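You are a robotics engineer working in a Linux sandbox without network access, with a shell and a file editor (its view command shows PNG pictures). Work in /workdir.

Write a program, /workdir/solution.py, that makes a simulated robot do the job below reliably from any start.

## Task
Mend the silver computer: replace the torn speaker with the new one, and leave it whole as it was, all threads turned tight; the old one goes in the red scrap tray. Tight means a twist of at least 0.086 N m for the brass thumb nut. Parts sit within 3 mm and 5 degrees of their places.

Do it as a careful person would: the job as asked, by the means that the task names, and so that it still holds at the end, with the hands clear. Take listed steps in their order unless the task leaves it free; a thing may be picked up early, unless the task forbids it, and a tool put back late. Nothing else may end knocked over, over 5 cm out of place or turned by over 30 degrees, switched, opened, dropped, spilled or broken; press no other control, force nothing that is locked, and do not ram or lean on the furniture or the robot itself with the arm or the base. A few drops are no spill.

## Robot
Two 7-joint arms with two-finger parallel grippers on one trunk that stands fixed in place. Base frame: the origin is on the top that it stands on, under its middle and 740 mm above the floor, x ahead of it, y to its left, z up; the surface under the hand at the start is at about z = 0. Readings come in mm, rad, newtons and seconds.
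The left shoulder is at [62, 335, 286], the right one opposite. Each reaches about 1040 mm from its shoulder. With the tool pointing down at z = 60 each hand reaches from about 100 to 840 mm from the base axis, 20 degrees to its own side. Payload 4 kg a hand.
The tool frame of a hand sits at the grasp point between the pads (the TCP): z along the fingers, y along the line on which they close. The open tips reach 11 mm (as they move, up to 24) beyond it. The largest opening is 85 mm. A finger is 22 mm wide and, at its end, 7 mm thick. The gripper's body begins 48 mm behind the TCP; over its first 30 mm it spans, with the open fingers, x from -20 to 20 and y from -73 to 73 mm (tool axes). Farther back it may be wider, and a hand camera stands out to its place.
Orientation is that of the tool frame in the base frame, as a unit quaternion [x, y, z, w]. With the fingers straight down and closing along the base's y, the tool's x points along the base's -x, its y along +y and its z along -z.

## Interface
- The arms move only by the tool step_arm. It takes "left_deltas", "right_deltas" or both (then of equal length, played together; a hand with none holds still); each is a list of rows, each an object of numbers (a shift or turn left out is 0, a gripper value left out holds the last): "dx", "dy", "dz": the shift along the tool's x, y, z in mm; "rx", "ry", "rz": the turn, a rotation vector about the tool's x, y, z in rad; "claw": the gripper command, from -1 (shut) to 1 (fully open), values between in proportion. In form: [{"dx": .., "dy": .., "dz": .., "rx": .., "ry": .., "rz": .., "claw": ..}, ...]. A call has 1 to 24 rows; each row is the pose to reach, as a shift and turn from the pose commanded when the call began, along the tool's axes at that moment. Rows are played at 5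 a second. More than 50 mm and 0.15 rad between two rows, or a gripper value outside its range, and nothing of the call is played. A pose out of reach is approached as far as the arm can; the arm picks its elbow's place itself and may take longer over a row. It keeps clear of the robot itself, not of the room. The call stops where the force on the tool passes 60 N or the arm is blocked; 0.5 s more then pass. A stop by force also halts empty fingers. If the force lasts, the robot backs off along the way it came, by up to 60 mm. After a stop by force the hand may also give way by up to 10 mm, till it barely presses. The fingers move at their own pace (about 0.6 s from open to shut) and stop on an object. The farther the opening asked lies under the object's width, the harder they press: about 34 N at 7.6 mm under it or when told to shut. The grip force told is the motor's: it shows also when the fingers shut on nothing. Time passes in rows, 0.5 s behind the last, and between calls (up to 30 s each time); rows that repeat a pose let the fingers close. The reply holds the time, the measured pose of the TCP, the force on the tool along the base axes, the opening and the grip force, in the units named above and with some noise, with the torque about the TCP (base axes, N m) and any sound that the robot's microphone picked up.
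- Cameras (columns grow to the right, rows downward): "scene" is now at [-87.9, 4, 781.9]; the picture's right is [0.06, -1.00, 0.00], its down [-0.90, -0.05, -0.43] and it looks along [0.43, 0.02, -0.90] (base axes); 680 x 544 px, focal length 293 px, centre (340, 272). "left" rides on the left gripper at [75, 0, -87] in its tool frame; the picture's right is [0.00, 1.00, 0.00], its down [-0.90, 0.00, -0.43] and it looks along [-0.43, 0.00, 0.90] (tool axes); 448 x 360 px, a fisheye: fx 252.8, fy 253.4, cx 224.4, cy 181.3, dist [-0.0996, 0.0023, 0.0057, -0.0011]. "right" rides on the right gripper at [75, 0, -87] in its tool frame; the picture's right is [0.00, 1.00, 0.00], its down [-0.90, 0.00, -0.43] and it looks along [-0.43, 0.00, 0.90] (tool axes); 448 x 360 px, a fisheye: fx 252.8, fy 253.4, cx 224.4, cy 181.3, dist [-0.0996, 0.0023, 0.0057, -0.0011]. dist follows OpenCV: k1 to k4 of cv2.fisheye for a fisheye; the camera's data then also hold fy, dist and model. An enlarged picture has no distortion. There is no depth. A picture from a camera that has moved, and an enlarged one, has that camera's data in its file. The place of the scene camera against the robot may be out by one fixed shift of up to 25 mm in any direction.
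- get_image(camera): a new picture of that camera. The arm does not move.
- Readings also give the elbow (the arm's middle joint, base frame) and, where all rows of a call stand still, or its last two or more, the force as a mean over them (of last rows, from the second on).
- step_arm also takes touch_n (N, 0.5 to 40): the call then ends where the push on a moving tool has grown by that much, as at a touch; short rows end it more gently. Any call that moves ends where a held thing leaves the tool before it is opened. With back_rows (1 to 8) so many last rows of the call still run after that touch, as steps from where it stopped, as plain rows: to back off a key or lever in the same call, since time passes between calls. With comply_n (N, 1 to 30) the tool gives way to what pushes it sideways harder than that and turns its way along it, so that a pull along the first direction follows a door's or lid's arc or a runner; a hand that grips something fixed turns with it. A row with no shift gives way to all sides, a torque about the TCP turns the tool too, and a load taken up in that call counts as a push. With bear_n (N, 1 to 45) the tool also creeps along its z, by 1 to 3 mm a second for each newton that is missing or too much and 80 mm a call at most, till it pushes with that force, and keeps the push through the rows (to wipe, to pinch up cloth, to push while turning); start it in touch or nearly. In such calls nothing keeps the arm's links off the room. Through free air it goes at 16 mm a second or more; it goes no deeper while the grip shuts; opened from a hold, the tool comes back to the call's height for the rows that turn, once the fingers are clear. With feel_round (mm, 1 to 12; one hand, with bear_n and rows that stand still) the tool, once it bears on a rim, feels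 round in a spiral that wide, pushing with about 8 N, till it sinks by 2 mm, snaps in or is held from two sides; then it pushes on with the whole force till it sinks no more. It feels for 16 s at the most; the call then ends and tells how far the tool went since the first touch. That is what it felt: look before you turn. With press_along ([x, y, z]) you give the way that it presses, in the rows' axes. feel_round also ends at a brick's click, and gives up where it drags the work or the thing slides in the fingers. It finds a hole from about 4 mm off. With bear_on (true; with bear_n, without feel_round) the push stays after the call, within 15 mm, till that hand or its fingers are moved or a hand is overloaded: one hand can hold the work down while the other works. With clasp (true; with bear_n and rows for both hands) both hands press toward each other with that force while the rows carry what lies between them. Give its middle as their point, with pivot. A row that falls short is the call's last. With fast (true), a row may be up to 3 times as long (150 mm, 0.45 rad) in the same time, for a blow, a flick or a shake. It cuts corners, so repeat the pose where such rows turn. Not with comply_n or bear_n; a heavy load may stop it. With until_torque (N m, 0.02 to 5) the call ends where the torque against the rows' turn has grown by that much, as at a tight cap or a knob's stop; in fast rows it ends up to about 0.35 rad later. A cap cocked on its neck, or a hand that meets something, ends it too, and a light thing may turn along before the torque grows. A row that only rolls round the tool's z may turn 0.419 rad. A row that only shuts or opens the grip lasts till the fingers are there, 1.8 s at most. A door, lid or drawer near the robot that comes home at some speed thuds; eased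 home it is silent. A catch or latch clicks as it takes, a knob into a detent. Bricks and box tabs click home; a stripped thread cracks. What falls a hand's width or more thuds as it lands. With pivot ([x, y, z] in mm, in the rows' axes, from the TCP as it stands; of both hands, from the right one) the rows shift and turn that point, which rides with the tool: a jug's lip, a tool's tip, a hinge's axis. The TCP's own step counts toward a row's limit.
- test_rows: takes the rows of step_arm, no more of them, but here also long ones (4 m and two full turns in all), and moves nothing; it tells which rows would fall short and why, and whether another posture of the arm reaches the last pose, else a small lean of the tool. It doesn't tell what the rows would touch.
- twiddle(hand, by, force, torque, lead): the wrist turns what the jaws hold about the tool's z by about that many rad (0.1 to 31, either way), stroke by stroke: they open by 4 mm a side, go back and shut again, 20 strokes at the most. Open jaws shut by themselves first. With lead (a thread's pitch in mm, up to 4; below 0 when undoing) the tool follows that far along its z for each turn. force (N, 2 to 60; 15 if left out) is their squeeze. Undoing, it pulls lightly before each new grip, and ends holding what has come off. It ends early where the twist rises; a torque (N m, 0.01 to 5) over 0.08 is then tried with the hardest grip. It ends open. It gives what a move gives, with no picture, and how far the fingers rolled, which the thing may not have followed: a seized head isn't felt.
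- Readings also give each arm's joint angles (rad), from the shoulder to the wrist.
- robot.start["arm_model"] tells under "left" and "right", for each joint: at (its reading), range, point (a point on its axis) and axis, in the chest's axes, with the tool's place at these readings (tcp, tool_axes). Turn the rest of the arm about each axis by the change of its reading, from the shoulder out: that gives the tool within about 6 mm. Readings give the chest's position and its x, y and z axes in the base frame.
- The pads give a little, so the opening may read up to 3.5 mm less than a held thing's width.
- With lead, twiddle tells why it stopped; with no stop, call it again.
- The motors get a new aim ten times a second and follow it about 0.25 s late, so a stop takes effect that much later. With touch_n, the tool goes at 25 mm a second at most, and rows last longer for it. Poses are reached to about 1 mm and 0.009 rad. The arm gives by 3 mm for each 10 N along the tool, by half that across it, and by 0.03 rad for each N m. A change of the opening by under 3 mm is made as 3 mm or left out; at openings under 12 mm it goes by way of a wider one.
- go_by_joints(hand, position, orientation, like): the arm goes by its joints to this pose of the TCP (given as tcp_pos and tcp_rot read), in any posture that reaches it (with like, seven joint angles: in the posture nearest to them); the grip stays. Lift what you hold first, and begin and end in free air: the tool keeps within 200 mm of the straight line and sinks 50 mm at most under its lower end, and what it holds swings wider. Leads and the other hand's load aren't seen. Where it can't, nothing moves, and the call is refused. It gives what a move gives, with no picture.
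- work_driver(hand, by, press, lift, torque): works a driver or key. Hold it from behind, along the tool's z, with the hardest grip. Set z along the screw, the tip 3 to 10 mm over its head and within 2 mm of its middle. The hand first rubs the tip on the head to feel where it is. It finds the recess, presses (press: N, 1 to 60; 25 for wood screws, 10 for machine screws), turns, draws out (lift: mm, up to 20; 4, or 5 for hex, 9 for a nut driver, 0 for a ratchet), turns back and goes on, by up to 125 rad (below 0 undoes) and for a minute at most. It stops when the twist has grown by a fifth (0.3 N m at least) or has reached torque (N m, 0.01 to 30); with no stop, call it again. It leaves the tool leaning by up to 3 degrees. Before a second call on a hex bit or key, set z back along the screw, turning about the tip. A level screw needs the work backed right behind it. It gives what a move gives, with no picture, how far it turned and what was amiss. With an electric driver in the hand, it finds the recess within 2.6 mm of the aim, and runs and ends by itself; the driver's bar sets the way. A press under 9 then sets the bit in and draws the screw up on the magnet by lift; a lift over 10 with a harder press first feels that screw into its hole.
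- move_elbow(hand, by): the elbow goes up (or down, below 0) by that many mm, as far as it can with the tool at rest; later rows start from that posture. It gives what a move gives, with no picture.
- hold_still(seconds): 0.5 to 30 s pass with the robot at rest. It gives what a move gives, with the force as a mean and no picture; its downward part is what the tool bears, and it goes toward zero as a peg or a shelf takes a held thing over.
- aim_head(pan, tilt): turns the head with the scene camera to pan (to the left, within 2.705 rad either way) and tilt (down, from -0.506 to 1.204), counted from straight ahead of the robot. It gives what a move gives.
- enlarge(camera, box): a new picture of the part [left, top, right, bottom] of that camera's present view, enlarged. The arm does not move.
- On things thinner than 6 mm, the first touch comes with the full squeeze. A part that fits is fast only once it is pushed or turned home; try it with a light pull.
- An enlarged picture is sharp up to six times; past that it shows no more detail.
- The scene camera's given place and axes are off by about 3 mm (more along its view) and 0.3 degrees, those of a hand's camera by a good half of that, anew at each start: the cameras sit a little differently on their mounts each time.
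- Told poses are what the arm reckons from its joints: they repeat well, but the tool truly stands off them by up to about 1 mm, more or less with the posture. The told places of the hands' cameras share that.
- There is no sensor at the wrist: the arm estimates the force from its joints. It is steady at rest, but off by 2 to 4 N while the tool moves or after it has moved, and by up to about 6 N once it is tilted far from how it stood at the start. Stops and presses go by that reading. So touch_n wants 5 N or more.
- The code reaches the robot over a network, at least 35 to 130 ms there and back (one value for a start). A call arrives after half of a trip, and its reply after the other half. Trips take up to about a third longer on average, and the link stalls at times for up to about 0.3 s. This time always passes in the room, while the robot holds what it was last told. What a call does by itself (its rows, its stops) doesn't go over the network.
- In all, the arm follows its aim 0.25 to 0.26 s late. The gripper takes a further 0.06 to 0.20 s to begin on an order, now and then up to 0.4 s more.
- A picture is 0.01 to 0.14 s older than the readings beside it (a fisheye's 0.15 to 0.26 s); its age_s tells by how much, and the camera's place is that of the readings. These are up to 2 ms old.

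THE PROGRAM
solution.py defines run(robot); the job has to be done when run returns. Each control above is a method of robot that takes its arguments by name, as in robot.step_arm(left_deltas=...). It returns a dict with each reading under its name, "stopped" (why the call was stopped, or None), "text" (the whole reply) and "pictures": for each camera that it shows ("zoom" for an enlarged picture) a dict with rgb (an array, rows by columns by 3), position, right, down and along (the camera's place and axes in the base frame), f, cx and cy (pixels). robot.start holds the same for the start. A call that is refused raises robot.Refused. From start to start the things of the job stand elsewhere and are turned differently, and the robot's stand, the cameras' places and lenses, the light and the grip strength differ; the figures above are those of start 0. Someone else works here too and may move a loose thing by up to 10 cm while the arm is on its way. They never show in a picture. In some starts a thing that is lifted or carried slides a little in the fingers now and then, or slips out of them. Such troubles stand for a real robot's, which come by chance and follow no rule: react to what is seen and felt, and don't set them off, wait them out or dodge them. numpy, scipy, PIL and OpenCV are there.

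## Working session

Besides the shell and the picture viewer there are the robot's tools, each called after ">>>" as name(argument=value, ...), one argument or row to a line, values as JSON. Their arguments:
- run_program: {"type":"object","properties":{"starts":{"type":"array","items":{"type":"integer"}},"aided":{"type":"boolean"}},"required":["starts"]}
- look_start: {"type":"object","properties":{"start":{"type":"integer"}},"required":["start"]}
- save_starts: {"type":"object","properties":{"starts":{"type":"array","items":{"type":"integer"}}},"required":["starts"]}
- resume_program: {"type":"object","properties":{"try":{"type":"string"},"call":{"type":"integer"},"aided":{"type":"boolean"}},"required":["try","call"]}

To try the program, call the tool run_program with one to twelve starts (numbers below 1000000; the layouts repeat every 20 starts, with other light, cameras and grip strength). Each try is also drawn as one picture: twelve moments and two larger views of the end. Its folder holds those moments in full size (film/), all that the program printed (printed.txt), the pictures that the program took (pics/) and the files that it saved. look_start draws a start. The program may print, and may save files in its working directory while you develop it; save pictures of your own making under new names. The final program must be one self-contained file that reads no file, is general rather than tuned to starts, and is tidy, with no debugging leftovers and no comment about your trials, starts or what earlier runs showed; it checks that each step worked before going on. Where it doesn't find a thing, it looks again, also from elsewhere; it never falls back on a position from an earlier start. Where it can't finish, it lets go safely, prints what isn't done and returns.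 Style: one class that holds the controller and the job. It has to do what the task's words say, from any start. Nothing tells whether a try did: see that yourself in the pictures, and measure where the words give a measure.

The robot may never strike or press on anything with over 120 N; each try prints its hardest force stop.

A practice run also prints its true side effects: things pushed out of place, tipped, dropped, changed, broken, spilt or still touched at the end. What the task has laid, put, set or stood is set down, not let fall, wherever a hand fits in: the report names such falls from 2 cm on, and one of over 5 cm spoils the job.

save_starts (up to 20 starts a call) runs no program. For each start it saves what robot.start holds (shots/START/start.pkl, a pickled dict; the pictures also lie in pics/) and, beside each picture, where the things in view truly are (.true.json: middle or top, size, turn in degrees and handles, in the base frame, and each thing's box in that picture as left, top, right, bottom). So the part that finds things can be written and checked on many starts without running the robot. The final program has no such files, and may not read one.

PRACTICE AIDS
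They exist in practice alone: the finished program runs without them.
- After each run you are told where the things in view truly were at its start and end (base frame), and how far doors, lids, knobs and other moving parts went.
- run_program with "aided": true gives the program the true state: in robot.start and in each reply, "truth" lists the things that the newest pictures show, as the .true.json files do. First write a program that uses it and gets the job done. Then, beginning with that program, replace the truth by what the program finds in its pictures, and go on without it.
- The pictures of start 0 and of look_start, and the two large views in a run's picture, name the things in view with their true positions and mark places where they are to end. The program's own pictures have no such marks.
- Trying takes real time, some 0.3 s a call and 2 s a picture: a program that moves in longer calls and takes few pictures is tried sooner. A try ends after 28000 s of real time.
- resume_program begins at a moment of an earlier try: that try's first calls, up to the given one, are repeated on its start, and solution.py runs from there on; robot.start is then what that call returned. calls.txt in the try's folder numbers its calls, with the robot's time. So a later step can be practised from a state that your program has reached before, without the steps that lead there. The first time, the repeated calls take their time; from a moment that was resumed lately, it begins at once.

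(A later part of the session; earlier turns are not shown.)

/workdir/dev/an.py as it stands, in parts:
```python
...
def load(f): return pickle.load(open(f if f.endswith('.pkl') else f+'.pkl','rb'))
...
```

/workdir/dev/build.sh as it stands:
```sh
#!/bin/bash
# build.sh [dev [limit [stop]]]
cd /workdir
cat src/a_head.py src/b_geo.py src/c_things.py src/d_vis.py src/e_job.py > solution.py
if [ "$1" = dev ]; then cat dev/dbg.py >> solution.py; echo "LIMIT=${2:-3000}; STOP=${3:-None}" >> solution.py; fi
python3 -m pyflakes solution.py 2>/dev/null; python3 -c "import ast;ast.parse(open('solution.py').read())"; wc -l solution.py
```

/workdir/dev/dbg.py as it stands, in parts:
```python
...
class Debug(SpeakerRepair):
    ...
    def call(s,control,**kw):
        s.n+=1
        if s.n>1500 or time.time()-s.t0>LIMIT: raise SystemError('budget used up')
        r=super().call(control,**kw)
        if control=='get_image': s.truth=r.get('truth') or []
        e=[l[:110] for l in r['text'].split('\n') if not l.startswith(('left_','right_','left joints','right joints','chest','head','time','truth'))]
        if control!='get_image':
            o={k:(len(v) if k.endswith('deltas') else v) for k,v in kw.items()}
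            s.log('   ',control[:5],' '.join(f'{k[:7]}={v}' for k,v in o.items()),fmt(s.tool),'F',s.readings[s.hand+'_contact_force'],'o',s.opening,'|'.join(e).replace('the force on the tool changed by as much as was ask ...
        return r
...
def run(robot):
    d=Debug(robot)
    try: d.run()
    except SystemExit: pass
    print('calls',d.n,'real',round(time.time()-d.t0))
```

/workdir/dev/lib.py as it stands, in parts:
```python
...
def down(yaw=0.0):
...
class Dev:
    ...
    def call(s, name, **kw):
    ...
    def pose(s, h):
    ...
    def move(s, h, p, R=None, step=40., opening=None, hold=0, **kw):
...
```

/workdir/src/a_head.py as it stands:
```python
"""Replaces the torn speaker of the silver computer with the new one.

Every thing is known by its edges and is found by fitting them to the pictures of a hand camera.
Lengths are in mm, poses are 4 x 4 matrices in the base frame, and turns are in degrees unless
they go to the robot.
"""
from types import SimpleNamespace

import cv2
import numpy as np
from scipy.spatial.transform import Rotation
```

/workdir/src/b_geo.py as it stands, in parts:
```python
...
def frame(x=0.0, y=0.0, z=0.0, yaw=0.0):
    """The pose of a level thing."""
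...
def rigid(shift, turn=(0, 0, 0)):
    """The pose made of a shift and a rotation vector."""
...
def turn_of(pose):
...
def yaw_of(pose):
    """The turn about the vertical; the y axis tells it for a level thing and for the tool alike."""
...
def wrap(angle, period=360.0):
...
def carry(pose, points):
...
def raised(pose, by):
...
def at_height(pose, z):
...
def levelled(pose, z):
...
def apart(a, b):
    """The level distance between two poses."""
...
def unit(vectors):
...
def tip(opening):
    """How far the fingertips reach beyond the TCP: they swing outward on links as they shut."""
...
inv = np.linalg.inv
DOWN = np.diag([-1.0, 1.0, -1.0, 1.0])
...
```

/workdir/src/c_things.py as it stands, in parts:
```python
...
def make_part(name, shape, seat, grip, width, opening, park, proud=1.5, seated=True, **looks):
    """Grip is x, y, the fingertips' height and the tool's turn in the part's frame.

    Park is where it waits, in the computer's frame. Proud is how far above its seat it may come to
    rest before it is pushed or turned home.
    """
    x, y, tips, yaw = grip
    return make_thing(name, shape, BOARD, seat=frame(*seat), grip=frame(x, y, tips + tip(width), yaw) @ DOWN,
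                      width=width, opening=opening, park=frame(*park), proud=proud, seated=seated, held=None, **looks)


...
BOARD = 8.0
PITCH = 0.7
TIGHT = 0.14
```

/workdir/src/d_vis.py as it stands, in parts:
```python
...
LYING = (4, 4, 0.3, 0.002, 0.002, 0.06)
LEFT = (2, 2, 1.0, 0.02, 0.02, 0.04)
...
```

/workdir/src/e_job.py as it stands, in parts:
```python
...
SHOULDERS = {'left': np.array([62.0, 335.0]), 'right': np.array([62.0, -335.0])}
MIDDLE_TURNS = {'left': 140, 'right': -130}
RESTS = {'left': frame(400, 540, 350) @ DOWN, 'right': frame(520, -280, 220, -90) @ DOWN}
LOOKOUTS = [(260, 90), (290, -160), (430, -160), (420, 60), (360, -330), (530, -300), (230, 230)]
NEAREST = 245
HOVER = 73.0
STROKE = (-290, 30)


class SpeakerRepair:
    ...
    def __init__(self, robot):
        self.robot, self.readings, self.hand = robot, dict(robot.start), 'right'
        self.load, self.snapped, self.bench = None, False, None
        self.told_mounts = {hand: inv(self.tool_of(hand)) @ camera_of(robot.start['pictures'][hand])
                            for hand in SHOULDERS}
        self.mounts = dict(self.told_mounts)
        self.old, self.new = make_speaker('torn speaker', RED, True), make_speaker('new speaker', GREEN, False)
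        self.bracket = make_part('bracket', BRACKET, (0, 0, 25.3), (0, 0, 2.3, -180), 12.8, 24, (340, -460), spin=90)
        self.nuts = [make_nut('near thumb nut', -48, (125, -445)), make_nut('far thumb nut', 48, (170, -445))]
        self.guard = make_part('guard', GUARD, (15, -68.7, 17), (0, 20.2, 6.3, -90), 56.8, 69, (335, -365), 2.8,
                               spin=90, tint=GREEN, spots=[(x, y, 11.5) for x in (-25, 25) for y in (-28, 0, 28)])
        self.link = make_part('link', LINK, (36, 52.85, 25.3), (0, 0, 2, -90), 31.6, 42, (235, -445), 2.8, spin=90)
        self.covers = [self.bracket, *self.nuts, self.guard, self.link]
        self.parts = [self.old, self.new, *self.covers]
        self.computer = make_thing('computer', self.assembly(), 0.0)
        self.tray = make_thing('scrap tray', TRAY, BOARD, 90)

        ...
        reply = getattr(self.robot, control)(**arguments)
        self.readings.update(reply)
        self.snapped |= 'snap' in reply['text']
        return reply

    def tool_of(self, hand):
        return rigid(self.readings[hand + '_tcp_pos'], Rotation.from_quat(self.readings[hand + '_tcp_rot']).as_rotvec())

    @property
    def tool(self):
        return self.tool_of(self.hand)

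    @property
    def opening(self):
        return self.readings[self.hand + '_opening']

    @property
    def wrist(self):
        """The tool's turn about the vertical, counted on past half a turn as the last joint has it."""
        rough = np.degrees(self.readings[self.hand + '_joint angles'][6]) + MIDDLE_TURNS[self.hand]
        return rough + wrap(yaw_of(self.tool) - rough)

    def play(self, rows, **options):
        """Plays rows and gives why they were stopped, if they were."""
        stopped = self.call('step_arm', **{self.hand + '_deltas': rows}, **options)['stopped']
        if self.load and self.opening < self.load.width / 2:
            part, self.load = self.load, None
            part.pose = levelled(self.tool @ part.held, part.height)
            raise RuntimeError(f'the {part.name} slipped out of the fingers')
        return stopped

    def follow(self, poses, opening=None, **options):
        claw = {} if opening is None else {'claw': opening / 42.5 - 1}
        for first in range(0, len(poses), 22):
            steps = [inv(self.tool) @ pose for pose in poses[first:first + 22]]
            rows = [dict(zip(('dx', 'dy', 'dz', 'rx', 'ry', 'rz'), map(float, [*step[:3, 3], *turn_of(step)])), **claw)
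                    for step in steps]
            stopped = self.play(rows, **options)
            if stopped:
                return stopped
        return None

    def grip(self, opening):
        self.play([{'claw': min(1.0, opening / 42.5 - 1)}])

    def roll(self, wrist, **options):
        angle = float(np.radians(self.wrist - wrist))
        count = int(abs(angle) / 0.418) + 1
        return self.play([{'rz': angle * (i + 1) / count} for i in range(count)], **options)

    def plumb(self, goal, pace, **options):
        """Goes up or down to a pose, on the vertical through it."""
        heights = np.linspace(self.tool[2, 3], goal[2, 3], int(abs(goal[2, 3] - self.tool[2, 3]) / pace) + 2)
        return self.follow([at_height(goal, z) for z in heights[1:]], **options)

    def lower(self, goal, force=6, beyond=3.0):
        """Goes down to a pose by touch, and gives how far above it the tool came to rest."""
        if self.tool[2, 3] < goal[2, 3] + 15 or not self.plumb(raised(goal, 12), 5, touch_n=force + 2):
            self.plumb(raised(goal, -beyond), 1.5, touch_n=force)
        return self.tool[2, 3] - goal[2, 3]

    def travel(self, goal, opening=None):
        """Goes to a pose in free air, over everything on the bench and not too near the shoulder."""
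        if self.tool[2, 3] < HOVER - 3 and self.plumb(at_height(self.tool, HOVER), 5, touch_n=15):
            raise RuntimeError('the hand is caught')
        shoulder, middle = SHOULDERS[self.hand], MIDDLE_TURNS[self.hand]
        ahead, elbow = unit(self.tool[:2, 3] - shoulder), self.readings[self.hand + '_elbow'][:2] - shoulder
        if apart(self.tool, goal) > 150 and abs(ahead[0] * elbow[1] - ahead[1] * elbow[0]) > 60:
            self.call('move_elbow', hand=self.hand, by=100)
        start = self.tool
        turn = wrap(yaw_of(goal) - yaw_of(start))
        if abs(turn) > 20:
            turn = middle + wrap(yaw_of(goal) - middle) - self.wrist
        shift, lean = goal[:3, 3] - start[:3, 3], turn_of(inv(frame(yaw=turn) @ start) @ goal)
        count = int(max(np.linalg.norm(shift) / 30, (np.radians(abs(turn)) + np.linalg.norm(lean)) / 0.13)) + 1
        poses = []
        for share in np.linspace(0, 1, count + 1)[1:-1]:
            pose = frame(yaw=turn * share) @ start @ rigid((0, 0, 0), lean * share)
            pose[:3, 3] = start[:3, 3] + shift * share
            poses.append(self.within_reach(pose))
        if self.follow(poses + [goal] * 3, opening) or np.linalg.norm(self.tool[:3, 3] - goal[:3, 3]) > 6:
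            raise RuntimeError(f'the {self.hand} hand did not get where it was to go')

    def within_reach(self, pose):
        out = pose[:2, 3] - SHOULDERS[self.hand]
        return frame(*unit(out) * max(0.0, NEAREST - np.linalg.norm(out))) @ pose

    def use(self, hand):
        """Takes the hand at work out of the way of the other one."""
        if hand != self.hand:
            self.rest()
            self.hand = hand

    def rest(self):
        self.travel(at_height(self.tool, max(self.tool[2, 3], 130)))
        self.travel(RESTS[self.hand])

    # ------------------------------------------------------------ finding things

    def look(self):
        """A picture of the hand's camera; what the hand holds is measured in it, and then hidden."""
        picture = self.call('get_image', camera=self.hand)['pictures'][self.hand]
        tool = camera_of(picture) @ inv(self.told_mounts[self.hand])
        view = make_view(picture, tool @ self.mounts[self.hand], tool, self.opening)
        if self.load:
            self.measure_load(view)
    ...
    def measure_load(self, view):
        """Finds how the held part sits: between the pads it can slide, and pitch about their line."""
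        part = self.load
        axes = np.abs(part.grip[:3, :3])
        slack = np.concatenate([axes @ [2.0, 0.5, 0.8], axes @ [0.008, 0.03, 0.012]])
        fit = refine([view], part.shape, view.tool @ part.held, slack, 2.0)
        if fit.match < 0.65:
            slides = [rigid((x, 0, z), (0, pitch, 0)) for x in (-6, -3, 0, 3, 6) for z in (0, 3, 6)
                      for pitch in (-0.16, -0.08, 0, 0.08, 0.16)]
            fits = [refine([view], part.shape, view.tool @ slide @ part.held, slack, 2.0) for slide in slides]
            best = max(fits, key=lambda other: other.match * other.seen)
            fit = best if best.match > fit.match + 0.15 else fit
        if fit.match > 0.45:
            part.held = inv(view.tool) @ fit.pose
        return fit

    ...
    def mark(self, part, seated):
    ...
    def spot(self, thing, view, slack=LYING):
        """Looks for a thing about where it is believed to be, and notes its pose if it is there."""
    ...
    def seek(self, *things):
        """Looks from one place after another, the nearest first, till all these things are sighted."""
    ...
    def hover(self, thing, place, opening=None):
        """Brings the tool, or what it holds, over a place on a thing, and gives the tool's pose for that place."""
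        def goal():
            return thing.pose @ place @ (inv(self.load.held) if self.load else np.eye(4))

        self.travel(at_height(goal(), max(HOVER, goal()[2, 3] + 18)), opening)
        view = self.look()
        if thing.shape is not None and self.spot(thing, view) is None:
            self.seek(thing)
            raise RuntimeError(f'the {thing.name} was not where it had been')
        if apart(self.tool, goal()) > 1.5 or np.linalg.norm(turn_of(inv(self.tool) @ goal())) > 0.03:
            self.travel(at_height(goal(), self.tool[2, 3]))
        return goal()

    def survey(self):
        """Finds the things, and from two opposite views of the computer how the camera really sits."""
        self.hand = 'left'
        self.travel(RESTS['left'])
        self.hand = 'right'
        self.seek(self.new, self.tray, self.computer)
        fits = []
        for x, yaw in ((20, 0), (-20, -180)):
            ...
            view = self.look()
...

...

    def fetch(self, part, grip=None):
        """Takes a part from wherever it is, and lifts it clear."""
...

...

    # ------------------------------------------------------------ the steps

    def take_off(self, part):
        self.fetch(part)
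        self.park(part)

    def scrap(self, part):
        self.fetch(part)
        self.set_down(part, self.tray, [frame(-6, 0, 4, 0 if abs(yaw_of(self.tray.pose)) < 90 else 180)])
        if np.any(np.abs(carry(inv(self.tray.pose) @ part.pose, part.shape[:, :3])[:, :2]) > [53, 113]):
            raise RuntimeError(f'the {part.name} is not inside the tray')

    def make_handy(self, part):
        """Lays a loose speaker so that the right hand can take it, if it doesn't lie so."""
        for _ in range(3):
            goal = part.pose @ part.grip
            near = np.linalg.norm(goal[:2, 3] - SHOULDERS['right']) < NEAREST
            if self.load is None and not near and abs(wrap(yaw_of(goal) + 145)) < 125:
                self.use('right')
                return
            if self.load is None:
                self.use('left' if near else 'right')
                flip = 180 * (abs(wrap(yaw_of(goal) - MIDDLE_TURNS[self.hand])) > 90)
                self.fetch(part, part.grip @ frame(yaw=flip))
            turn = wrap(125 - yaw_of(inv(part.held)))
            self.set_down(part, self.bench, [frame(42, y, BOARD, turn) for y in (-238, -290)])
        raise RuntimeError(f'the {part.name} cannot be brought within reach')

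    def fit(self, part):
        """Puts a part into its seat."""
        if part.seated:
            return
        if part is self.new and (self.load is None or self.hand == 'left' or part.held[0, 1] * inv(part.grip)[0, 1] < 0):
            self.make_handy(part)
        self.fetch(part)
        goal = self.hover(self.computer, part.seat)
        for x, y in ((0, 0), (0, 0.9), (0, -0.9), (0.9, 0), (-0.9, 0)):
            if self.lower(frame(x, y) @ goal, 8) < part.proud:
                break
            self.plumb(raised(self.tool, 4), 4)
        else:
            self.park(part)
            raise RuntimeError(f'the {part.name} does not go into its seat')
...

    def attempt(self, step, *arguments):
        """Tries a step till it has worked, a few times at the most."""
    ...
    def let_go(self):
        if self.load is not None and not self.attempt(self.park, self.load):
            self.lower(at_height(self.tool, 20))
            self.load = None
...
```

```bash
cd /workdir; sed -n '/===== fit bracket/,/===== fit far/p' runs/016_start2/log.txt | sed 's/TRUE ([^)]*)//; s/step_ right_d=/r/; s/stopped in row//; s/(right hand)//; s/ now l.*//' | cut -c1-170; for s in 0 1 2 3; do grep -h "pop\|snap" runs/016_start$s/log.txt | sed 's/step_ right_d=/r/; s/stopped in row//; s/(right hand)//' | cut -c1-130; echo; done; grep -h "spot computer" runs/016_start3/log.txt | sed 's/.*TRUE//' | cut -c1-24 | tr '\n' ' '
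```

```text
 207  418.8 ===== fit bracket real 456
 208  423.5     r20 (596.2,-329.7,72.4 y-179.5 t0.5) F [1.2, 1.3, 1.1] o 27.6 
 209  423.5 v28 spot bracket (594.3,-330.8,-1.2 y0.3 t0.5) seen 1.00 match 0.95  tilt 0 ERR 0.3 -0.8 -1.2 0.3
 210  424.7     r3 (594.3,-330.5,72.7 y-179.5 t0.6) F [0.0, 0.2, 0.8] o 27.6 
 211  426.8     r8 touch_n=8 (593.6,-330.5,37.0 y-179.5 t0.6) F [0.1, 1.3, 1.9] o 27.6 
 212  429.0     r8 touch_n=6 (594.8,-330.2,25.9 y-179.8 t0.6) F [0.3, -0.1, 0.3] o 27.6 
 212  429.0   lower gap 0.3 off [0.5 0.4]
 213  430.1     r1 (594.8,-330.2,25.9 y-179.8 t0.6) F [0.4, 0.0, 0.4] o 12.9 
 214  432.1     r7 touch_n=12 (594.8,-331.2,38.0 y-179.8 t0.6) F [0.1, -0.1, -1.2] o 12.9 
 215  434.2     r8 touch_n=15 (595.4,-331.0,74.0 y-179.8 t0.7) F [-1.2, -1.3, -0.6] o 12.9 
 216  439.1     r22 (253.8,128.9,73.2 y-179.8 t0.3) F [1.4, -0.5, 1.3] o 12.9 
 217  439.1 v29 load bracket (253.4,128.1,46.6 y0.1 t0.3) seen 0.75 match 0.84  tilt 1 ERR 0.4 -0.9 -0.4 0.1
 217  439.1       in hand [-1.9 -0.6 -0.3] [-0.1  0.1  0. ]
 217  439.1 v29 spot computer (253.0,128.7,-0.1 y0.3 t0.1) seen 0.71 match 0.72  tilt 0 ERR 1.0 -1.3 -0.1 0.3
 218  440.6     r2 touch_n=10 (254.5,128.2,63.7 y-179.8 t0.3) F [1.0, -0.1, 0.7] o 12.9 
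 219  442.6     r11 touch_n=8 (255.6,128.8,61.1 y-179.9 t0.7) F [0.2, 0.3, 1.4] o 12.9  7 : TOUCH
 219  442.6   lower gap 9.4 off [0.7 0.7]
 220  443.3     r1 (255.4,128.1,64.9 y-179.9 t0.2) F [0.6, 0.2, 0.4] o 12.9 
 221  445.1     r11 touch_n=8 (255.7,129.5,61.0 y-179.8 t0.3) F [0.7, -0.7, 2.0] o 12.9  6 : TOUCH
 221  445.1   lower gap 9.3 off [0.8 0.5]
 222  446.0     r2 (254.8,128.6,65.1 y-179.8 t0.3) F [0.3, -0.4, 0.9] o 12.9 
 223  447.9     r11 touch_n=8 (255.5,128.4,61.0 y-179.8 t0.4) F [-0.7, -1.2, 1.9] o 12.9  7 : TOUCH
 223  447.9   lower gap 9.3 off [0.6 1.2]
 224  448.8     r2 (255.1,127.2,64.8 y-179.8 t0.4) F [0.6, -1.1, 0.2] o 12.9 
 225  450.8     r11 touch_n=8 (256.2,128.3,61.2 y-179.7 t0.3) F [0.6, -0.2, 1.4] o 12.9  7 : TOUCH
 225  450.8   lower gap 9.5 off [0.4 0.2]
 226  451.7     r2 (256.1,128.3,65.5 y-179.7 t0.3) F [0.5, 0.4, 0.9] o 12.9 
 227  455.1     r12 touch_n=8 (253.3,128.9,52.0 y-179.9 t0.5) F [1.3, 1.1, 2.2] o 12.9  12 : TOUCH now 
 227  455.1   lower gap 0.3 off [-0.7  0.8]
 228  456.0     r1 (253.5,128.5,51.7 y-179.9 t0.4) F [1.9, 0.1, 0.8] o 24.1 
 229  457.6     r5 touch_n=15 (253.3,127.6,73.0 y-179.8 t0.4) F [-0.8, 0.1, 0.9] o 24.1 
 230  458.7     r3 (254.5,129.2,73.2 y-179.9 t0.4) F [1.4, -0.8, 1.1] o 24.1 
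 231  458.7 v30 spot bracket (252.7,128.3,25.0 y0.1 t0.6) seen 1.00 match 0.82  tilt 0 ERR 0.7 -0.7 -1.0 0.1
 231  458.7 ===== fit near thumb nut real 492
 232  462.9     r18 (379.6,-314.3,73.9 y-89.5 t0.8) F [-0.7, 0.5, -1.1] o 28.0 
 233  462.9 v31 spot near thumb nut (379.1,-315.2,-1.2 y0.3 t0.8) seen 1.00 match 0.92  tilt 0 ERR 1.1 -1.2 -1.2 -0.0
 234  465.1     r8 touch_n=8 (379.5,-315.2,36.2 y-89.6 t0.9) F [-0.2, 0.0, 1.9] o 27.6 
 235  467.2     r8 touch_n=6 (379.5,-315.0,25.2 y-89.6 t0.8) F [1.3, -1.4, 1.1] o 28.0 
 235  467.2   lower gap 0.2 off [ 0.3 -0.1]
 236  468.2     r1 (379.4,-315.1,25.3 y-89.7 t0.6) F [0.1, -0.4, 2.0] o 14.0 
 237  469.9     r6 touch_n=12 (379.2,-315.3,37.6 y-89.7 t0.6) F [0.2, 0.4, -1.7] o 14.0 
 238  472.1     r8 touch_n=15 (379.8,-314.4,72.9 y-89.7 t0.6) F [0.6, -0.4, -1.6] o 14.0 
 239  476.2     r18 (204.9,128.7,72.3 y-89.7 t0.4) F [1.3, -0.9, 1.2] o 14.0 
 240  476.2 v32 load near thumb nut (205.8,127.8,44.9 y0.3 t0.1) seen 0.67 match 0.90  tilt 0 ERR 0.8 -1.2 -2.1 -0.0
 240  476.2       in hand [-0.8 -0.7  1.3] [0.  0.3 0. ]
 240  476.2 v32 spot computer (253.3,129.0,-0.0 y0.4 t0.1) seen 0.67 match 0.68  tilt 0 ERR 1.3 -1.0 -0.0 0.4
 241  477.6     r1 touch_n=10 (206.5,129.1,66.9 y-89.7 t0.3) F [1.0, 0.4, 1.5] o 14.0 
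 242  480.1     r10 touch_n=8 (206.0,129.8,60.1 y-89.7 t0.3) F [0.1, -0.7, 1.4] o 14.0  9 : TOUCH
 242  480.1   lower gap 4.6 off [0.  0.3]
 243  485.0     r22 (204.9,127.4,60.4 y107.1 t0.6) F [0.4, -0.9, -1.1] o 14.0 
 244  486.6     r5 (204.3,129.6,60.1 y70.0 t0.2) F [0.0, -0.5, 1.3] o 13.6 
 245  488.1     r5 touch_n=6 (204.3,129.1,66.9 y70.0 t0.2) F [1.0, -0.6, 0.4] o 13.6 
 246  493.2     r14 (204.1,129.5,67.1 y29.7 t0.1) F [0.9, 1.1, -0.5] o 13.6 
 247  495.1     r7 touch_n=6 (204.6,129.0,57.7 y29.7 t0.1) F [1.3, 0.6, 3.5] o 14.0 
 247  495.1   lower gap -2.4 off [ 0.1 -0.2]
 248  500.1     r22 (204.0,128.7,57.3 y-133.5 t0.1) F [-3.1, -1.5, 3.1] o 14.0 
 249  504.8     r21 (204.8,129.1,57.0 y70.2 t0.5) F [-3.3, 0.6, 1.6] o 14.0 
 250  506.0     r5 touch_n=6 (205.3,128.7,57.1 y70.1 t0.5) F [-2.4, -0.5, 1.8] o 14.0  3 : TOUCH
 251  506.8     r1 (205.3,128.6,57.1 y70.2 t0.5) F [-3.8, 1.0, 1.3] o 14.0 
 252  508.1     r1 (205.5,128.8,56.9 y70.2 t0.5) F [-0.5, 0.4, 1.0] o 24.1 
 252  508.1 ===== tighten near thumb nut real 541
 253  513.2     r14 (207.6,128.6,56.5 y29.9 t0.5) F [-0.7, -0.5, 0.5] o 24.1 
 254  514.0     r1 (207.4,128.5,56.4 y29.7 t0.4) F [0.4, -0.3, 1.4] o 24.1 
 255  515.1     r1 (206.6,129.2,56.8 y29.7 t0.5) F [-1.7, -0.4, 1.6] o 14.0 
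 256  515.9     r14 until_t=0.08 (206.6,129.2,56.8 y27.8 t0.6) F [-0.7, 1.2, -0.7] o 14.0  1 : the torque grew by the amount asked; the commanded pose is now the measured
 257  516.9     r1 (206.6,129.1,56.7 y28.2 t0.6) F [-0.4, 0.1, -0.7] o 24.1 
 258  564.5     twidd hand=right by=12 lead=0.7 force=18 torque=0.14 (205.0,128.4,55.4 y-119.6 t0.3) F [0.7, -0.8, 1.1] o 22.0 fingers rolled: 12.008|strokes: 5
 259  611.4     twidd hand=right by=12 lead=0.7 force=18 torque=0.14 (205.1,128.3,54.9 y92.6 t0.5) F [0.3, -0.2, -1.4] o 22.0 fingers rolled: 12.008|strokes: 5
 260  672.1     twidd hand=right by=12 lead=0.7 force=18 torque=0.14 (204.9,127.9,54.3 y-133.5 t0.9) F [0.0, 0.1, 1.9] o 22.0 fingers rolled: 10.14|strokes: 6|stopped: th
 261  683.2     twidd hand=right by=12 lead=0.7 force=18 torque=0.14 (205.2,127.9,54.2 y-143.0 t0.9) F [-0.2, -1.2, 1.1] o 22.0 fingers rolled: 0.035|strokes: 2|stopped: 
 262  684.5     r4 touch_n=15 (204.8,128.3,73.0 y-143.0 t0.9) F [0.3, -0.1, -0.6] o 22.0 
 263  685.7     r3 (206.1,127.5,72.8 y-143.0 t0.9) F [0.3, -0.4, 0.6] o 22.0 
 263  685.7 ===== fit far thumb nut real 707
  17   33.3     r1 (287.1,185.1,51.1 y-90.2 t0.2) F [1.8, -0.1, 2.4] o 32.0 heard: pop
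  35   64.1     r7 touch_n=12 (266.8,83.1,54.9 y-90.0 t0.4) F [-0.1, 0.0, -0.7] o 56.8 heard: pop

  17   35.1     r7 touch_n=12 (236.6,185.0,63.8 y-90.6 t0.2) F [0.0, -0.9, -1.6] o 32.0 heard: pop
  33   63.9     r1 (215.8,83.1,43.4 y-90.2 t0.2) F [-2.6, -0.1, 0.7] o 57.2 heard: pop
  34   65.6     r7 touch_n=12 (216.1,82.6,43.2 y-90.2 t0.1) F [-0.2, -2.4, 0.2] o 57.2 heard: snap| 5 : TOUCH now l
  42   77.5     r7 touch_n=12 (216.9,82.4,55.0 y-90.2 t0.6) F [-0.1, -0.7, -2.5] o 57.2 heard: pop

  18   36.5     r7 touch_n=12 (287.6,183.3,63.4 y-90.0 t0.4) F [0.8, 0.4, 1.5] o 31.8 heard: pop
  35   65.6     r7 touch_n=12 (267.3,81.4,55.0 y-89.8 t0.1) F [-0.5, -0.6, -0.2] o 56.7 heard: pop
 310  938.1     r17 touch_n=26 (269.2,79.5,42.3 y-89.6 t0.3) F [-1.3, -1.8, -1.1] o 56.7 heard: snap| 15 : TOUCH now 
 327  970.0     r17 touch_n=26 (289.5,180.9,50.8 y-89.2 t0.0) F [-0.8, -2.8, 1.5] o 31.8 heard: snap| 17 : TOUCH now 

  17   33.0     r7 touch_n=12 (285.7,235.1,63.2 y-90.5 t0.2) F [0.1, -1.1, 1.3] o 31.9 heard: pop
  33   59.6     r1 (265.4,132.9,43.5 y-89.8 t0.4) F [2.0, -1.7, 0.0] o 56.8 heard: pop
  34   61.1     r7 touch_n=12 (265.1,133.1,43.5 y-90.0 t0.5) F [-1.7, -0.5, -0.9] o 56.8 heard: snap| 5 : TOUCH now l
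  42   72.3     r7 touch_n=12 (263.4,133.6,55.9 y-90.0 t0.3) F [-1.7, 0.5, 0.1] o 56.8 heard: pop
 307  928.1     r17 touch_n=26 (261.3,134.5,42.7 y-90.5 t0.3) F [2.2, -4.3, 0.4] o 56.8 heard: snap| 16 : TOUCH now 
 324  960.1     r17 touch_n=26 (283.7,236.7,50.8 y-90.9 t0.8) F [0.2, -2.0, 0.1] o 31.9 heard: snap| 17 : TOUCH now 

 (251.0,180.0,0.0 y-0.0   (251.0,180.0,0.0 y-0.0   (251.0,180.0,0.0 y-0.0   (251.0,180.0,0.0 y-0.0   (250.0,180.0,0.0 y-0.0   (250.0,180.0,0.0 y-0.0   (250.0,181.0,0.0 y-0.0   (250.0,181.0,0.0 y-0.0   (250.0,181.0,0.0 y-0.0   (250.0,181.0,0.0 y-0.0   (250.0,181.0,0.0 y-0.0   (250.0,181.0,0.0 y-0.0   (249.0,182.0,0.0 y-0.0   (247.0,183.0,0.0 y-1.0   (247.0,183.0,0.0 y-1.0  
```

```bash
cd /workdir; sed -n 12,15p runs/016_start2/calls.txt | cut -c1-400; wc runs/016_start2/calls.txt; ls runs/016_start2 | grep -v "^v" | tr '\n' ' '; ls runs/016_start2/pics | head -3; du -sh runs/016_start2; df -h /workdir | tail -1; nproc
```

```text
12 26.4 s get_image
13 30.0 s step_arm
14 30.1 s get_image
15 31.0 s step_arm
 333 1332 6880 runs/016_start2/calls.txt
calls.txt film film.png fits.pkl log.txt pics printed.txt solution.py 000_left.json
000_left.png
000_right.json
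32M	runs/016_start2
/dev/vda        252G  2.1G   80G   3% /
2
```

```bash
cd /workdir; cat > dev/e13.py <<'E'
def run(robot):
    d = Dev(robot); h='right'
    d.move(h,[203,130,100],down(-90),opening=23,hold=2); p0,R0=d.pose(h); c=np.zeros(3); D=down(-90)
    def go(v,n,rest=0,**kw):
        nonlocal c
        v=np.array(v,float); w=D.T@v
        d.call('step_arm',right_deltas=[dict(dx=w[0]*min(1,(i+1)/n),dy=w[1]*min(1,(i+1)/n),dz=w[2]*min(1,(i+1)/n)) for i in range(n+rest)],**kw); c=c+v
        e=d.pose(h)[0]-p0-c; return '%4.1f %4.1f %4.1f'%tuple(e)
    for k in range(4): print(' | '.join([go((0,0,-10),2),go((0,0,-5),4,touch_n=6),go((0,0,-5),4,touch_n=6),go((0,0,-1),1),go((0,0,0),2),go((0,0,21),3)]))
    print('rest'); 
    for k in range(3): print(' | '.join([go((0,0,-10),2,4),go((0,0,-5),4,4),go((0,0,-5),4,4),go((0,0,20),3,4)]))
    print('x'); print(' | '.join(go((.5,0,0),1) for k in range(6))); print(' | '.join(go((-.5,0,0),1) for k in range(6)))
    print('long')
    for k in range(3): print(' | '.join([go((200,-350,0),12,2),go((-200,350,0),12,2),go((0,0,-10),2),go((0,0,10),2)]))
E
cat dev/lib.py dev/e13.py > solution.py
```

```text
(no output)
```

>>> run_program(
  starts=[2],
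  aided=true,
)

```text
start 2: the program ran to its end; ended at 88 s after 61 calls; force stops 0; side effects: none; picture: runs/017_start2/film.png
truly, at the start (base frame, mm): new speaker middle [240.0, -178.0, 14.0], turned 48.0 degrees; speaker bracket middle [251.0, 130.0, 30.0], turned -90.0 degrees; brass thumb nut middle [203.0, 130.0, 33.0], turned -90.0 degrees; brass thumb nut middle [299.0, 130.0, 33.0], turned -90.0 degrees; green speaker guard middle [266.0, 61.0, 23.0], turned -90.0 degrees; white speaker link middle [287.0, 183.0, 30.0], turned -90.0 degrees; torn speaker middle [253.0, 115.0, 20.0], turned -90.0 degrees; red scrap tray top [436.0, -141.0, 12.0], turned -90.0 degrees; red scrap tray middle [436.0, -141.0, 18.0], turned -90.0 degrees; silver computer middle [309.0, 189.0, 22.0], turned -90.0 degrees; repair work board middle [351.0, 159.0, 4.0], turned -90.0 degrees; speaker leaflet middle [625.0, 197.0, 133.0], turned -89.0 degrees
truly, at the end (base frame, mm): new speaker middle [240.0, -178.0, 14.0], turned 48.0 degrees; speaker bracket middle [251.0, 130.0, 30.0], turned -90.0 degrees; brass thumb nut middle [203.0, 130.0, 33.0], turned -90.0 degrees; brass thumb nut middle [299.0, 130.0, 33.0], turned -90.0 degrees; green speaker guard middle [266.0, 61.0, 23.0], turned -90.0 degrees; white speaker link middle [287.0, 183.0, 30.0], turned -90.0 degrees; torn speaker middle [253.0, 115.0, 20.0], turned -90.0 degrees; red scrap tray top [436.0, -141.0, 12.0], turned -90.0 degrees; silver computer middle [309.0, 189.0, 22.0], turned -90.0 degrees; repair work board middle [351.0, 159.0, 4.0], turned -90.0 degrees; speaker leaflet middle [625.0, 197.0, 133.0], turned -89.0 degrees; red scrap tray middle [436.0,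 -141.0, 18.0], turned -90.0 degrees
 0.1 -0.3 -0.2 |  0.2  0.0 -0.3 |  0.4  0.1 -0.1 |  0.2 -0.3 -0.4 |  0.2 -0.3 -0.2 |  1.0 -0.4  0.2
 0.6 -0.7 -0.1 |  0.7 -0.3 -0.3 |  0.7 -0.3 -0.3 |  0.9 -0.2  0.0 |  0.9 -0.2  0.1 |  0.7 -0.1 -0.2
 0.7 -0.2 -0.5 |  0.7 -0.5 -0.4 |  0.8 -0.1  0.0 |  0.7  0.0 -0.1 |  0.7  0.0  0.1 |  0.5  0.0 -0.1
 0.9 -0.4 -0.2 |  0.9 -0.2 -0.1 |  0.7 -0.1 -0.6 |  0.9 -0.1 -0.4 |  0.8 -0.1 -0.4 |  0.4 -0.2 -0.4
rest
 0.8 -0.1 -0.1 |  0.7 -0.2  0.0 |  0.7 -0.2 -0.4 |  0.5 -0.5  0.1
 0.5 -0.1 -0.3 |  0.5  0.0  0.1 |  0.8 -0.2  0.2 |  0.4  0.1  0.0
 0.6 -0.2  0.2 |  0.5 -0.4 -0.5 |  0.5 -0.3  0.1 |  0.2 -0.1 -0.1
x
 0.9  0.0  0.0 |  0.3 -0.1 -0.3 |  0.8  0.0  0.0 |  0.3 -0.1 -0.4 |  0.6  0.2  0.1 |  0.1  0.1 -0.2
 0.6  0.1 -0.1 |  0.1 -0.1 -0.4 |  0.7 -0.1 -0.3 |  0.0 -0.1 -0.5 |  0.6  0.0 -0.3 |  0.2 -0.3 -0.2
long
 0.7 -0.4  0.0 |  0.2 -0.1 -0.4 |  0.5 -0.2  0.0 |  0.4  0.3 -0.1
 0.6 -0.4  0.3 | -0.2 -0.2  0.1 |  0.3 -0.2  0.2 |  0.1  0.1  0.2
 0.2 -0.4  0.4 |  0.5  0.2 -0.1 |  0.4 -0.6 -0.3 |  0.3 -0.1  0.3
```

```bash
cd /workdir; python3 - <<'E'
p='/workdir/src/e_job.py'; s=open(p).read()
def rep(a,b,n=1):
    global s
    assert s.count(a)>=1,(a)
    s=s.replace(a,b)
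def between(a,b,new):
    global s
    i=s.index(a); j=s.index(b,i); s=s[:i]+new+s[j:]
rep("MIDDLE_TURNS = {'left': 140, 'right': -130}","MIDDLE_TURNS = {'left': 150, 'right': -130}")
rep("frame(400, 540, 350) @ DOWN","frame(400, 540, 350, 150) @ DOWN")
rep("        self.mounts = dict(self.told_mounts)\n","        self.mounts = dict(self.told_mounts)\n        self.aim = self.tool\n")
between("    @property\n    def wrist","    def within_reach",'''    @property
    def wrist(self):
        """The tool's turn about the vertical, counted on past half a turn as the last joint has it."""
        joint = np.degrees(self.readings[self.hand + '_joint angles'][6])
        rough = MIDDLE_TURNS[self.hand] + (joint if self.hand == 'right' else -joint)
        return rough + wrap(yaw_of(self.aim) - rough)

    def play(self, rows, end, **options):
        """Plays rows that lead to a pose, and gives why they were stopped, if they were.

        Rows count from the commanded pose, which is not told. The aim follows it by reckoning,
        and is drawn a little toward each measured pose, which scatters about it.
        """
        stopped = self.call('step_arm', **{self.hand + '_deltas': rows}, **options)['stopped']
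        end = at_height(end, self.tool[2, 3]) if stopped else end
        off = inv(end) @ self.tool
        lost = np.linalg.norm(off[:3, 3]) > 2.5 or np.linalg.norm(turn_of(off)) > 0.025
        share = 1.0 if lost else 0.25 * ('dz' in rows[0])
        self.aim = end @ rigid(share * off[:3, 3], share * turn_of(off))
        if self.load and self.opening < self.load.width / 2:
            part, self.load = self.load, None
            part.pose = levelled(self.tool @ part.held, part.height)
            raise RuntimeError(f'the {part.name} slipped out of the fingers')
        return stopped

    def follow(self, poses, opening=None, **options):
        claw = {} if opening is None else {'claw': opening / 42.5 - 1}
        for first in range(0, len(poses), 22):
            piece = poses[first:first + 22]
            rows = [dict(zip(('dx', 'dy', 'dz', 'rx', 'ry', 'rz'), map(float, [*step[:3, 3], *turn_of(step)])), **claw)
                    for step in inv(self.aim) @ piece]
            stopped = self.play(rows, piece[-1], **options)
            if stopped:
                return stopped
        return None

    def grip(self, opening):
        self.play([{'claw': min(1.0, opening / 42.5 - 1)}], self.aim)

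    def roll(self, wrist, **options):
        angle = float(np.radians(self.wrist - wrist))
        count = int(abs(angle) / 0.418) + 1
        rows = [{'rz': angle * (i + 1) / count} for i in range(count)]
        return self.play(rows, self.aim @ rigid((0, 0, 0), (0, 0, angle)), **options)

    def plumb(self, goal, pace, **options):
        """Goes up or down to a pose, on the vertical through it."""
        heights = np.linspace(self.aim[2, 3], goal[2, 3], int(abs(goal[2, 3] - self.aim[2, 3]) / pace) + 2)
        return self.follow([at_height(goal, z) for z in heights[1:]], **options)

    def lower(self, goal, force=6, beyond=3.0):
        """Goes down to a pose by touch, and gives how far above it the tool came to rest."""
        if self.aim[2, 3] < goal[2, 3] + 15 or not self.plumb(raised(goal, 12), 5, touch_n=force + 2):
            self.plumb(raised(goal, -beyond), 1.5, touch_n=force)
        return self.tool[2, 3] - goal[2, 3]

    def travel(self, goal, opening=None):
        """Goes to a pose in free air, over everything on the bench and not too near the shoulder."""
        if self.aim[2, 3] < HOVER - 3 and self.plumb(at_height(self.aim, HOVER), 5, touch_n=15):
            raise RuntimeError('the hand is caught')
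        shoulder, middle = SHOULDERS[self.hand], MIDDLE_TURNS[self.hand]
        ahead, elbow = unit(self.aim[:2, 3] - shoulder), self.readings[self.hand + '_elbow'][:2] - shoulder
        if apart(self.aim, goal) > 150 and abs(ahead[0] * elbow[1] - ahead[1] * elbow[0]) > 60:
            self.call('move_elbow', hand=self.hand, by=100)
            self.aim = self.tool
        start = self.aim
        turn = wrap(yaw_of(goal) - yaw_of(start))
        if abs(turn) > 20:
            turn = middle + wrap(yaw_of(goal) - middle) - self.wrist
        shift, lean = goal[:3, 3] - start[:3, 3], turn_of(inv(frame(yaw=turn) @ start) @ goal)
        count = int(max(np.linalg.norm(shift) / 30, (np.radians(abs(turn)) + np.linalg.norm(lean)) / 0.13)) + 1
        poses = []
        for share in np.linspace(0, 1, count + 1)[1:-1]:
            pose = frame(yaw=turn * share) @ start @ rigid((0, 0, 0), lean * share)
            pose[:3, 3] = start[:3, 3] + shift * share
            poses.append(self.within_reach(pose))
        if self.follow(poses + [goal] * 3, opening) or np.linalg.norm(self.tool[:3, 3] - goal[:3, 3]) > 6:
            raise RuntimeError(f'the {self.hand} hand did not get where it was to go')

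''')
between("    def use(self","    # ------------------------------------------------------------ finding",'''    def use(self, hand):
        """Takes the hand at work out of the way of the other one."""
        if hand != self.hand:
            self.rest()
            self.hand, self.aim = hand, self.tool_of(hand)

    def rest(self):
        if self.aim[2, 3] < 130:
            self.travel(at_height(self.aim, 130))
        self.travel(RESTS[self.hand])

''')
rep("self.robot, self.readings, self.hand = robot, dict(robot.start), 'right'","self.robot, self.readings, self.hand = robot, dict(robot.start), 'left'")
rep('''        self.hand = 'left'
        self.travel(RESTS['left'])
        self.hand = 'right'
''','''        self.use('right')
''')
rep("axes @ [2.0, 0.5, 0.8]","axes @ [2.0, 0.5, 0.3]")
rep('''        if apart(self.tool, goal()) > 1.5 or np.linalg.norm(turn_of(inv(self.tool) @ goal())) > 0.03:
            self.travel(at_height(goal(), self.tool[2, 3]))''','''        if apart(self.aim, goal()) > 2 or np.linalg.norm(turn_of(inv(self.aim) @ goal())) > 0.03:
            self.travel(at_height(goal(), self.aim[2, 3]))''')
between("    def fetch(self","    # ------------------------------------------------------------ the steps",'''    def fetch(self, part, grip):
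        """Takes a part from wherever it is, and lifts it clear."""
        if self.load is part:
            return
        if part.seated:
            goal = self.hover(self.computer, part.seat @ grip, part.opening)
        else:
            goal = self.hover(part, grip, part.opening + 4)
        if self.lower(goal, beyond=0) > 2.5:
            raise RuntimeError(f'the fingers met something on the way to the {part.name}')
        if part.seated and part in self.nuts:
            self.unscrew(part)
            part.held = inv(grip)
        else:
            self.close_on(part)
            part.held = rigid((inv(self.tool) @ goal)[:3, 3] * [1, 0, 1]) @ inv(grip)
        if self.plumb(raised(self.aim, 12), 2, touch_n=12):
            raise RuntimeError(f'the {part.name} does not come away')
        if self.opening < part.width / 2:
            raise RuntimeError(f'the {part.name} slipped out of the fingers')
        self.load, part.taken = part, grip
        self.mark(part, False)

    def close_on(self, part):
        self.grip(0)
        if abs(self.opening - part.width) > 4:
            raise RuntimeError(f'the fingers did not close on the {part.name}')

    def release(self, part, slack):
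        """Lets go of a part that stands on something, and looks whether it stayed."""
        self.load = None
        self.grip(part.opening)
        self.travel(at_height(self.aim, HOVER))
        view = self.look()
        if self.spot(part, view, slack) is None:
            self.seek(part)
            raise RuntimeError(f'the {part.name} did not stay where it was put')
        return view

    def set_down(self, part, thing, places):
        """Stands the held part on the first of these places on a thing that is free."""
        for place in places:
            if self.lower(self.hover(thing, place), beyond=6) < 5:
                part.height = (thing.pose @ place)[2, 3]
                part.pose = levelled(self.tool @ part.held, part.height)
                self.release(part, LYING)
                return
        raise RuntimeError(f'there is no free place for the {part.name}')

    def park(self, part):
        self.set_down(part, self.bench, [frame(x, y) @ part.park for x, y in ((0, 0), (0, -55), (55, -55), (-40, -90))])

    def pulls_free(self):
        """Pulls lightly at what is in the fingers; if that holds fast, the tool goes back."""
        start = self.aim
        if not self.plumb(raised(start, 7), 1.5, touch_n=6):
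            return True
        self.plumb(at_height(self.aim, start[2, 3]), 5)
        return False

    def unscrew(self, nut):
        """Turns a nut off its stud, stroke by stroke, and ends holding it."""
        for stroke in range(14):
            self.roll(STROKE[0])
            self.close_on(nut)
            self.roll(STROKE[1])
            if stroke >= 6 and self.pulls_free():
                return
            self.grip(nut.opening)
            if stroke < 7:
                self.plumb(raised(self.aim, STROKE_RISE), 5)
        raise RuntimeError(f'the {nut.name} does not come off')

    def start_thread(self, nut):
        """Turns the held nut about its own axis till its thread has caught."""
        axis = levelled(self.aim @ nut.held, 0)

        def turn_to(wrist):
            turns = np.linspace(0, wrist - self.wrist, int(abs(wrist - self.wrist) / 7.5) + 2)[1:]
            self.follow([axis @ frame(yaw=turn) @ inv(axis) @ self.aim for turn in turns])

        for _ in range(3):
            self.plumb(raised(self.aim, -1), 5)
            turn_to(STROKE[0])
            if not self.pulls_free():
                return
            turn_to(STROKE[1])
            self.lower(raised(self.aim, -7), 8)
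        raise RuntimeError(f'the thread of the {nut.name} does not catch')

    def run_down(self, nut):
        """Spins a nut that has caught most of the way down its stud."""
        stud = self.computer.pose @ nut.seat
        self.plumb(frame(*stud[:2, 3], self.aim[2, 3], yaw_of(self.aim)) @ DOWN, 5)
        for _ in range(5):
            self.roll(STROKE[1])
            self.close_on(nut)
            stopped = self.roll(STROKE[0], until_torque=0.2)
            self.grip(nut.opening)
            if stopped:
                return
            self.plumb(raised(self.aim, -STROKE_RISE), 5)

    def push_home(self):
        self.snapped = False
        for force in (26, 36):
            if not self.snapped:
                self.plumb(raised(self.aim, -18), 1, touch_n=force)
        return self.snapped

''')
between("    def take_off(self","    def attempt(self",'''    def take_off(self, part):
        self.fetch(part, part.grip)
        self.park(part)

    def scrap(self, part):
        self.fetch(part, part.grip)
        self.set_down(part, self.tray, [frame(-6, 0, 4)])
        if np.any(np.abs(carry(inv(self.tray.pose) @ part.pose, part.shape[:, :3])[:, :2]) > [53, 113]):
            raise RuntimeError(f'the {part.name} is not inside the tray')

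    def make_handy(self, part):
        """Lays a loose speaker so that the right hand can take it, if it doesn't lie so."""
        for _ in range(3):
            if self.load is None:
                goal = part.pose @ part.grip
                near = np.linalg.norm(goal[:2, 3] - SHOULDERS['right']) < NEAREST
                self.use('left' if near else 'right')
                if not near and abs(wrap(yaw_of(goal) + 145)) < 125:
                    return
                flip = 180 * (abs(wrap(yaw_of(goal) - MIDDLE_TURNS[self.hand])) > 90)
                self.fetch(part, part.grip @ frame(yaw=flip))
            self.set_down(part, self.bench, [frame(42, y, BOARD, 125 - yaw_of(part.taken)) for y in (-238, -290)])
        raise RuntimeError(f'the {part.name} cannot be brought within reach')

    def fit(self, part):
        """Puts a part into its seat."""
        if part.seated:
            return
        if part is self.new and not (self.load and part.taken is part.grip):
            self.make_handy(part)
        self.fetch(part, part.grip)
        goal = self.hover(self.computer, part.seat)
        for x, y in ((0, 0), (0, 0.9), (0, -0.9), (0.9, 0), (-0.9, 0)):
            if self.lower(frame(x, y) @ goal, 8) < part.proud:
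                break
            self.plumb(raised(self.aim, 4), 4)
        else:
            self.park(part)
            raise RuntimeError(f'the {part.name} does not go into its seat')
        if part in self.nuts:
            self.start_thread(part)
            self.load, part.pose = None, self.computer.pose @ part.seat
            self.mark(part, True)
            self.grip(part.opening)
            self.run_down(part)
            return
        home = part not in (self.guard, self.link) or self.push_home()
        part.pose = self.tool @ part.held
        self.spot(self.computer, self.release(part, LEFT))
        off = inv(self.computer.pose @ part.seat) @ part.pose
        if not home or np.linalg.norm(off[:3, 3]) > 2 or np.linalg.norm(turn_of(off)) > 0.04:
            raise RuntimeError(f'the {part.name} does not sit in its seat')
        self.mark(part, True)

    def tighten(self, nut):
        """Turns a nut tight; a second try must find that it does not go on turning."""
        if self.aim[2, 3] > HOVER - 3:
            self.lower(raised(self.hover(self.computer, nut.seat @ nut.grip, nut.opening), 1), beyond=0)
        for attempt in range(6):
            reply = self.call('twiddle', hand=self.hand, by=14, lead=PITCH, force=18, torque=TIGHT)
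            self.aim = self.tool
            if attempt and 'twist' in reply['text'] and abs(reply['fingers rolled']) < 0.6:
                self.travel(at_height(self.aim, HOVER))
                return
        raise RuntimeError(f'the {nut.name} does not get tight')

''')
rep("self.lower(at_height(self.tool, 20))","self.lower(at_height(self.aim, 20))")
rep("STROKE = (-290, 30)\n","STROKE = (-290, 30)\nSTROKE_RISE = PITCH * (STROKE[1] - STROKE[0]) / 360\n")
open(p,'w').write(s)
p='/workdir/src/c_things.py'; s=open(p).read()
rep("""seat=frame(*seat), grip=frame(x, y, tips + tip(width), yaw) @ DOWN,
                      width=width, opening=opening, park=frame(*park), proud=proud, seated=seated, held=None, **looks)""",
"""seat=frame(*seat), grip=frame(x, y, tips + tip(width), yaw) @ DOWN,
                      width=width, opening=opening, park=frame(*park), proud=proud, seated=seated, held=None,
                      taken=None, **looks)""")
open(p,'w').write(s)
p='/workdir/dev/dbg.py'; s=open(p).read()
rep("    try: d.run()\n","""    try:
        if STOP=='handy':
            d.attempt(d.survey); d.attempt(d.make_handy,d.new); d.attempt(d.fetch_new); d.let_go()
        else: d.run()
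""")
rep("def run(robot):","    def fetch_new(s): s.fetch(s.new,s.new.grip); s.hover(s.bench,frame(60,-250,8))\n    def let_go(s):\n        if STOP=='handy' and s.load: s.lower(at_height(s.aim,36)); s.load=None; s.grip(55)\n        super().let_go()\ndef run(robot):")
rep("'o',s.opening,","'o',s.opening,*([s.readings['left_joint angles']] if s.hand=='left' else []),")
open(p,'w').write(s)
E
dev/build.sh dev 900 "'handy'"
```

```text
954 solution.py
```

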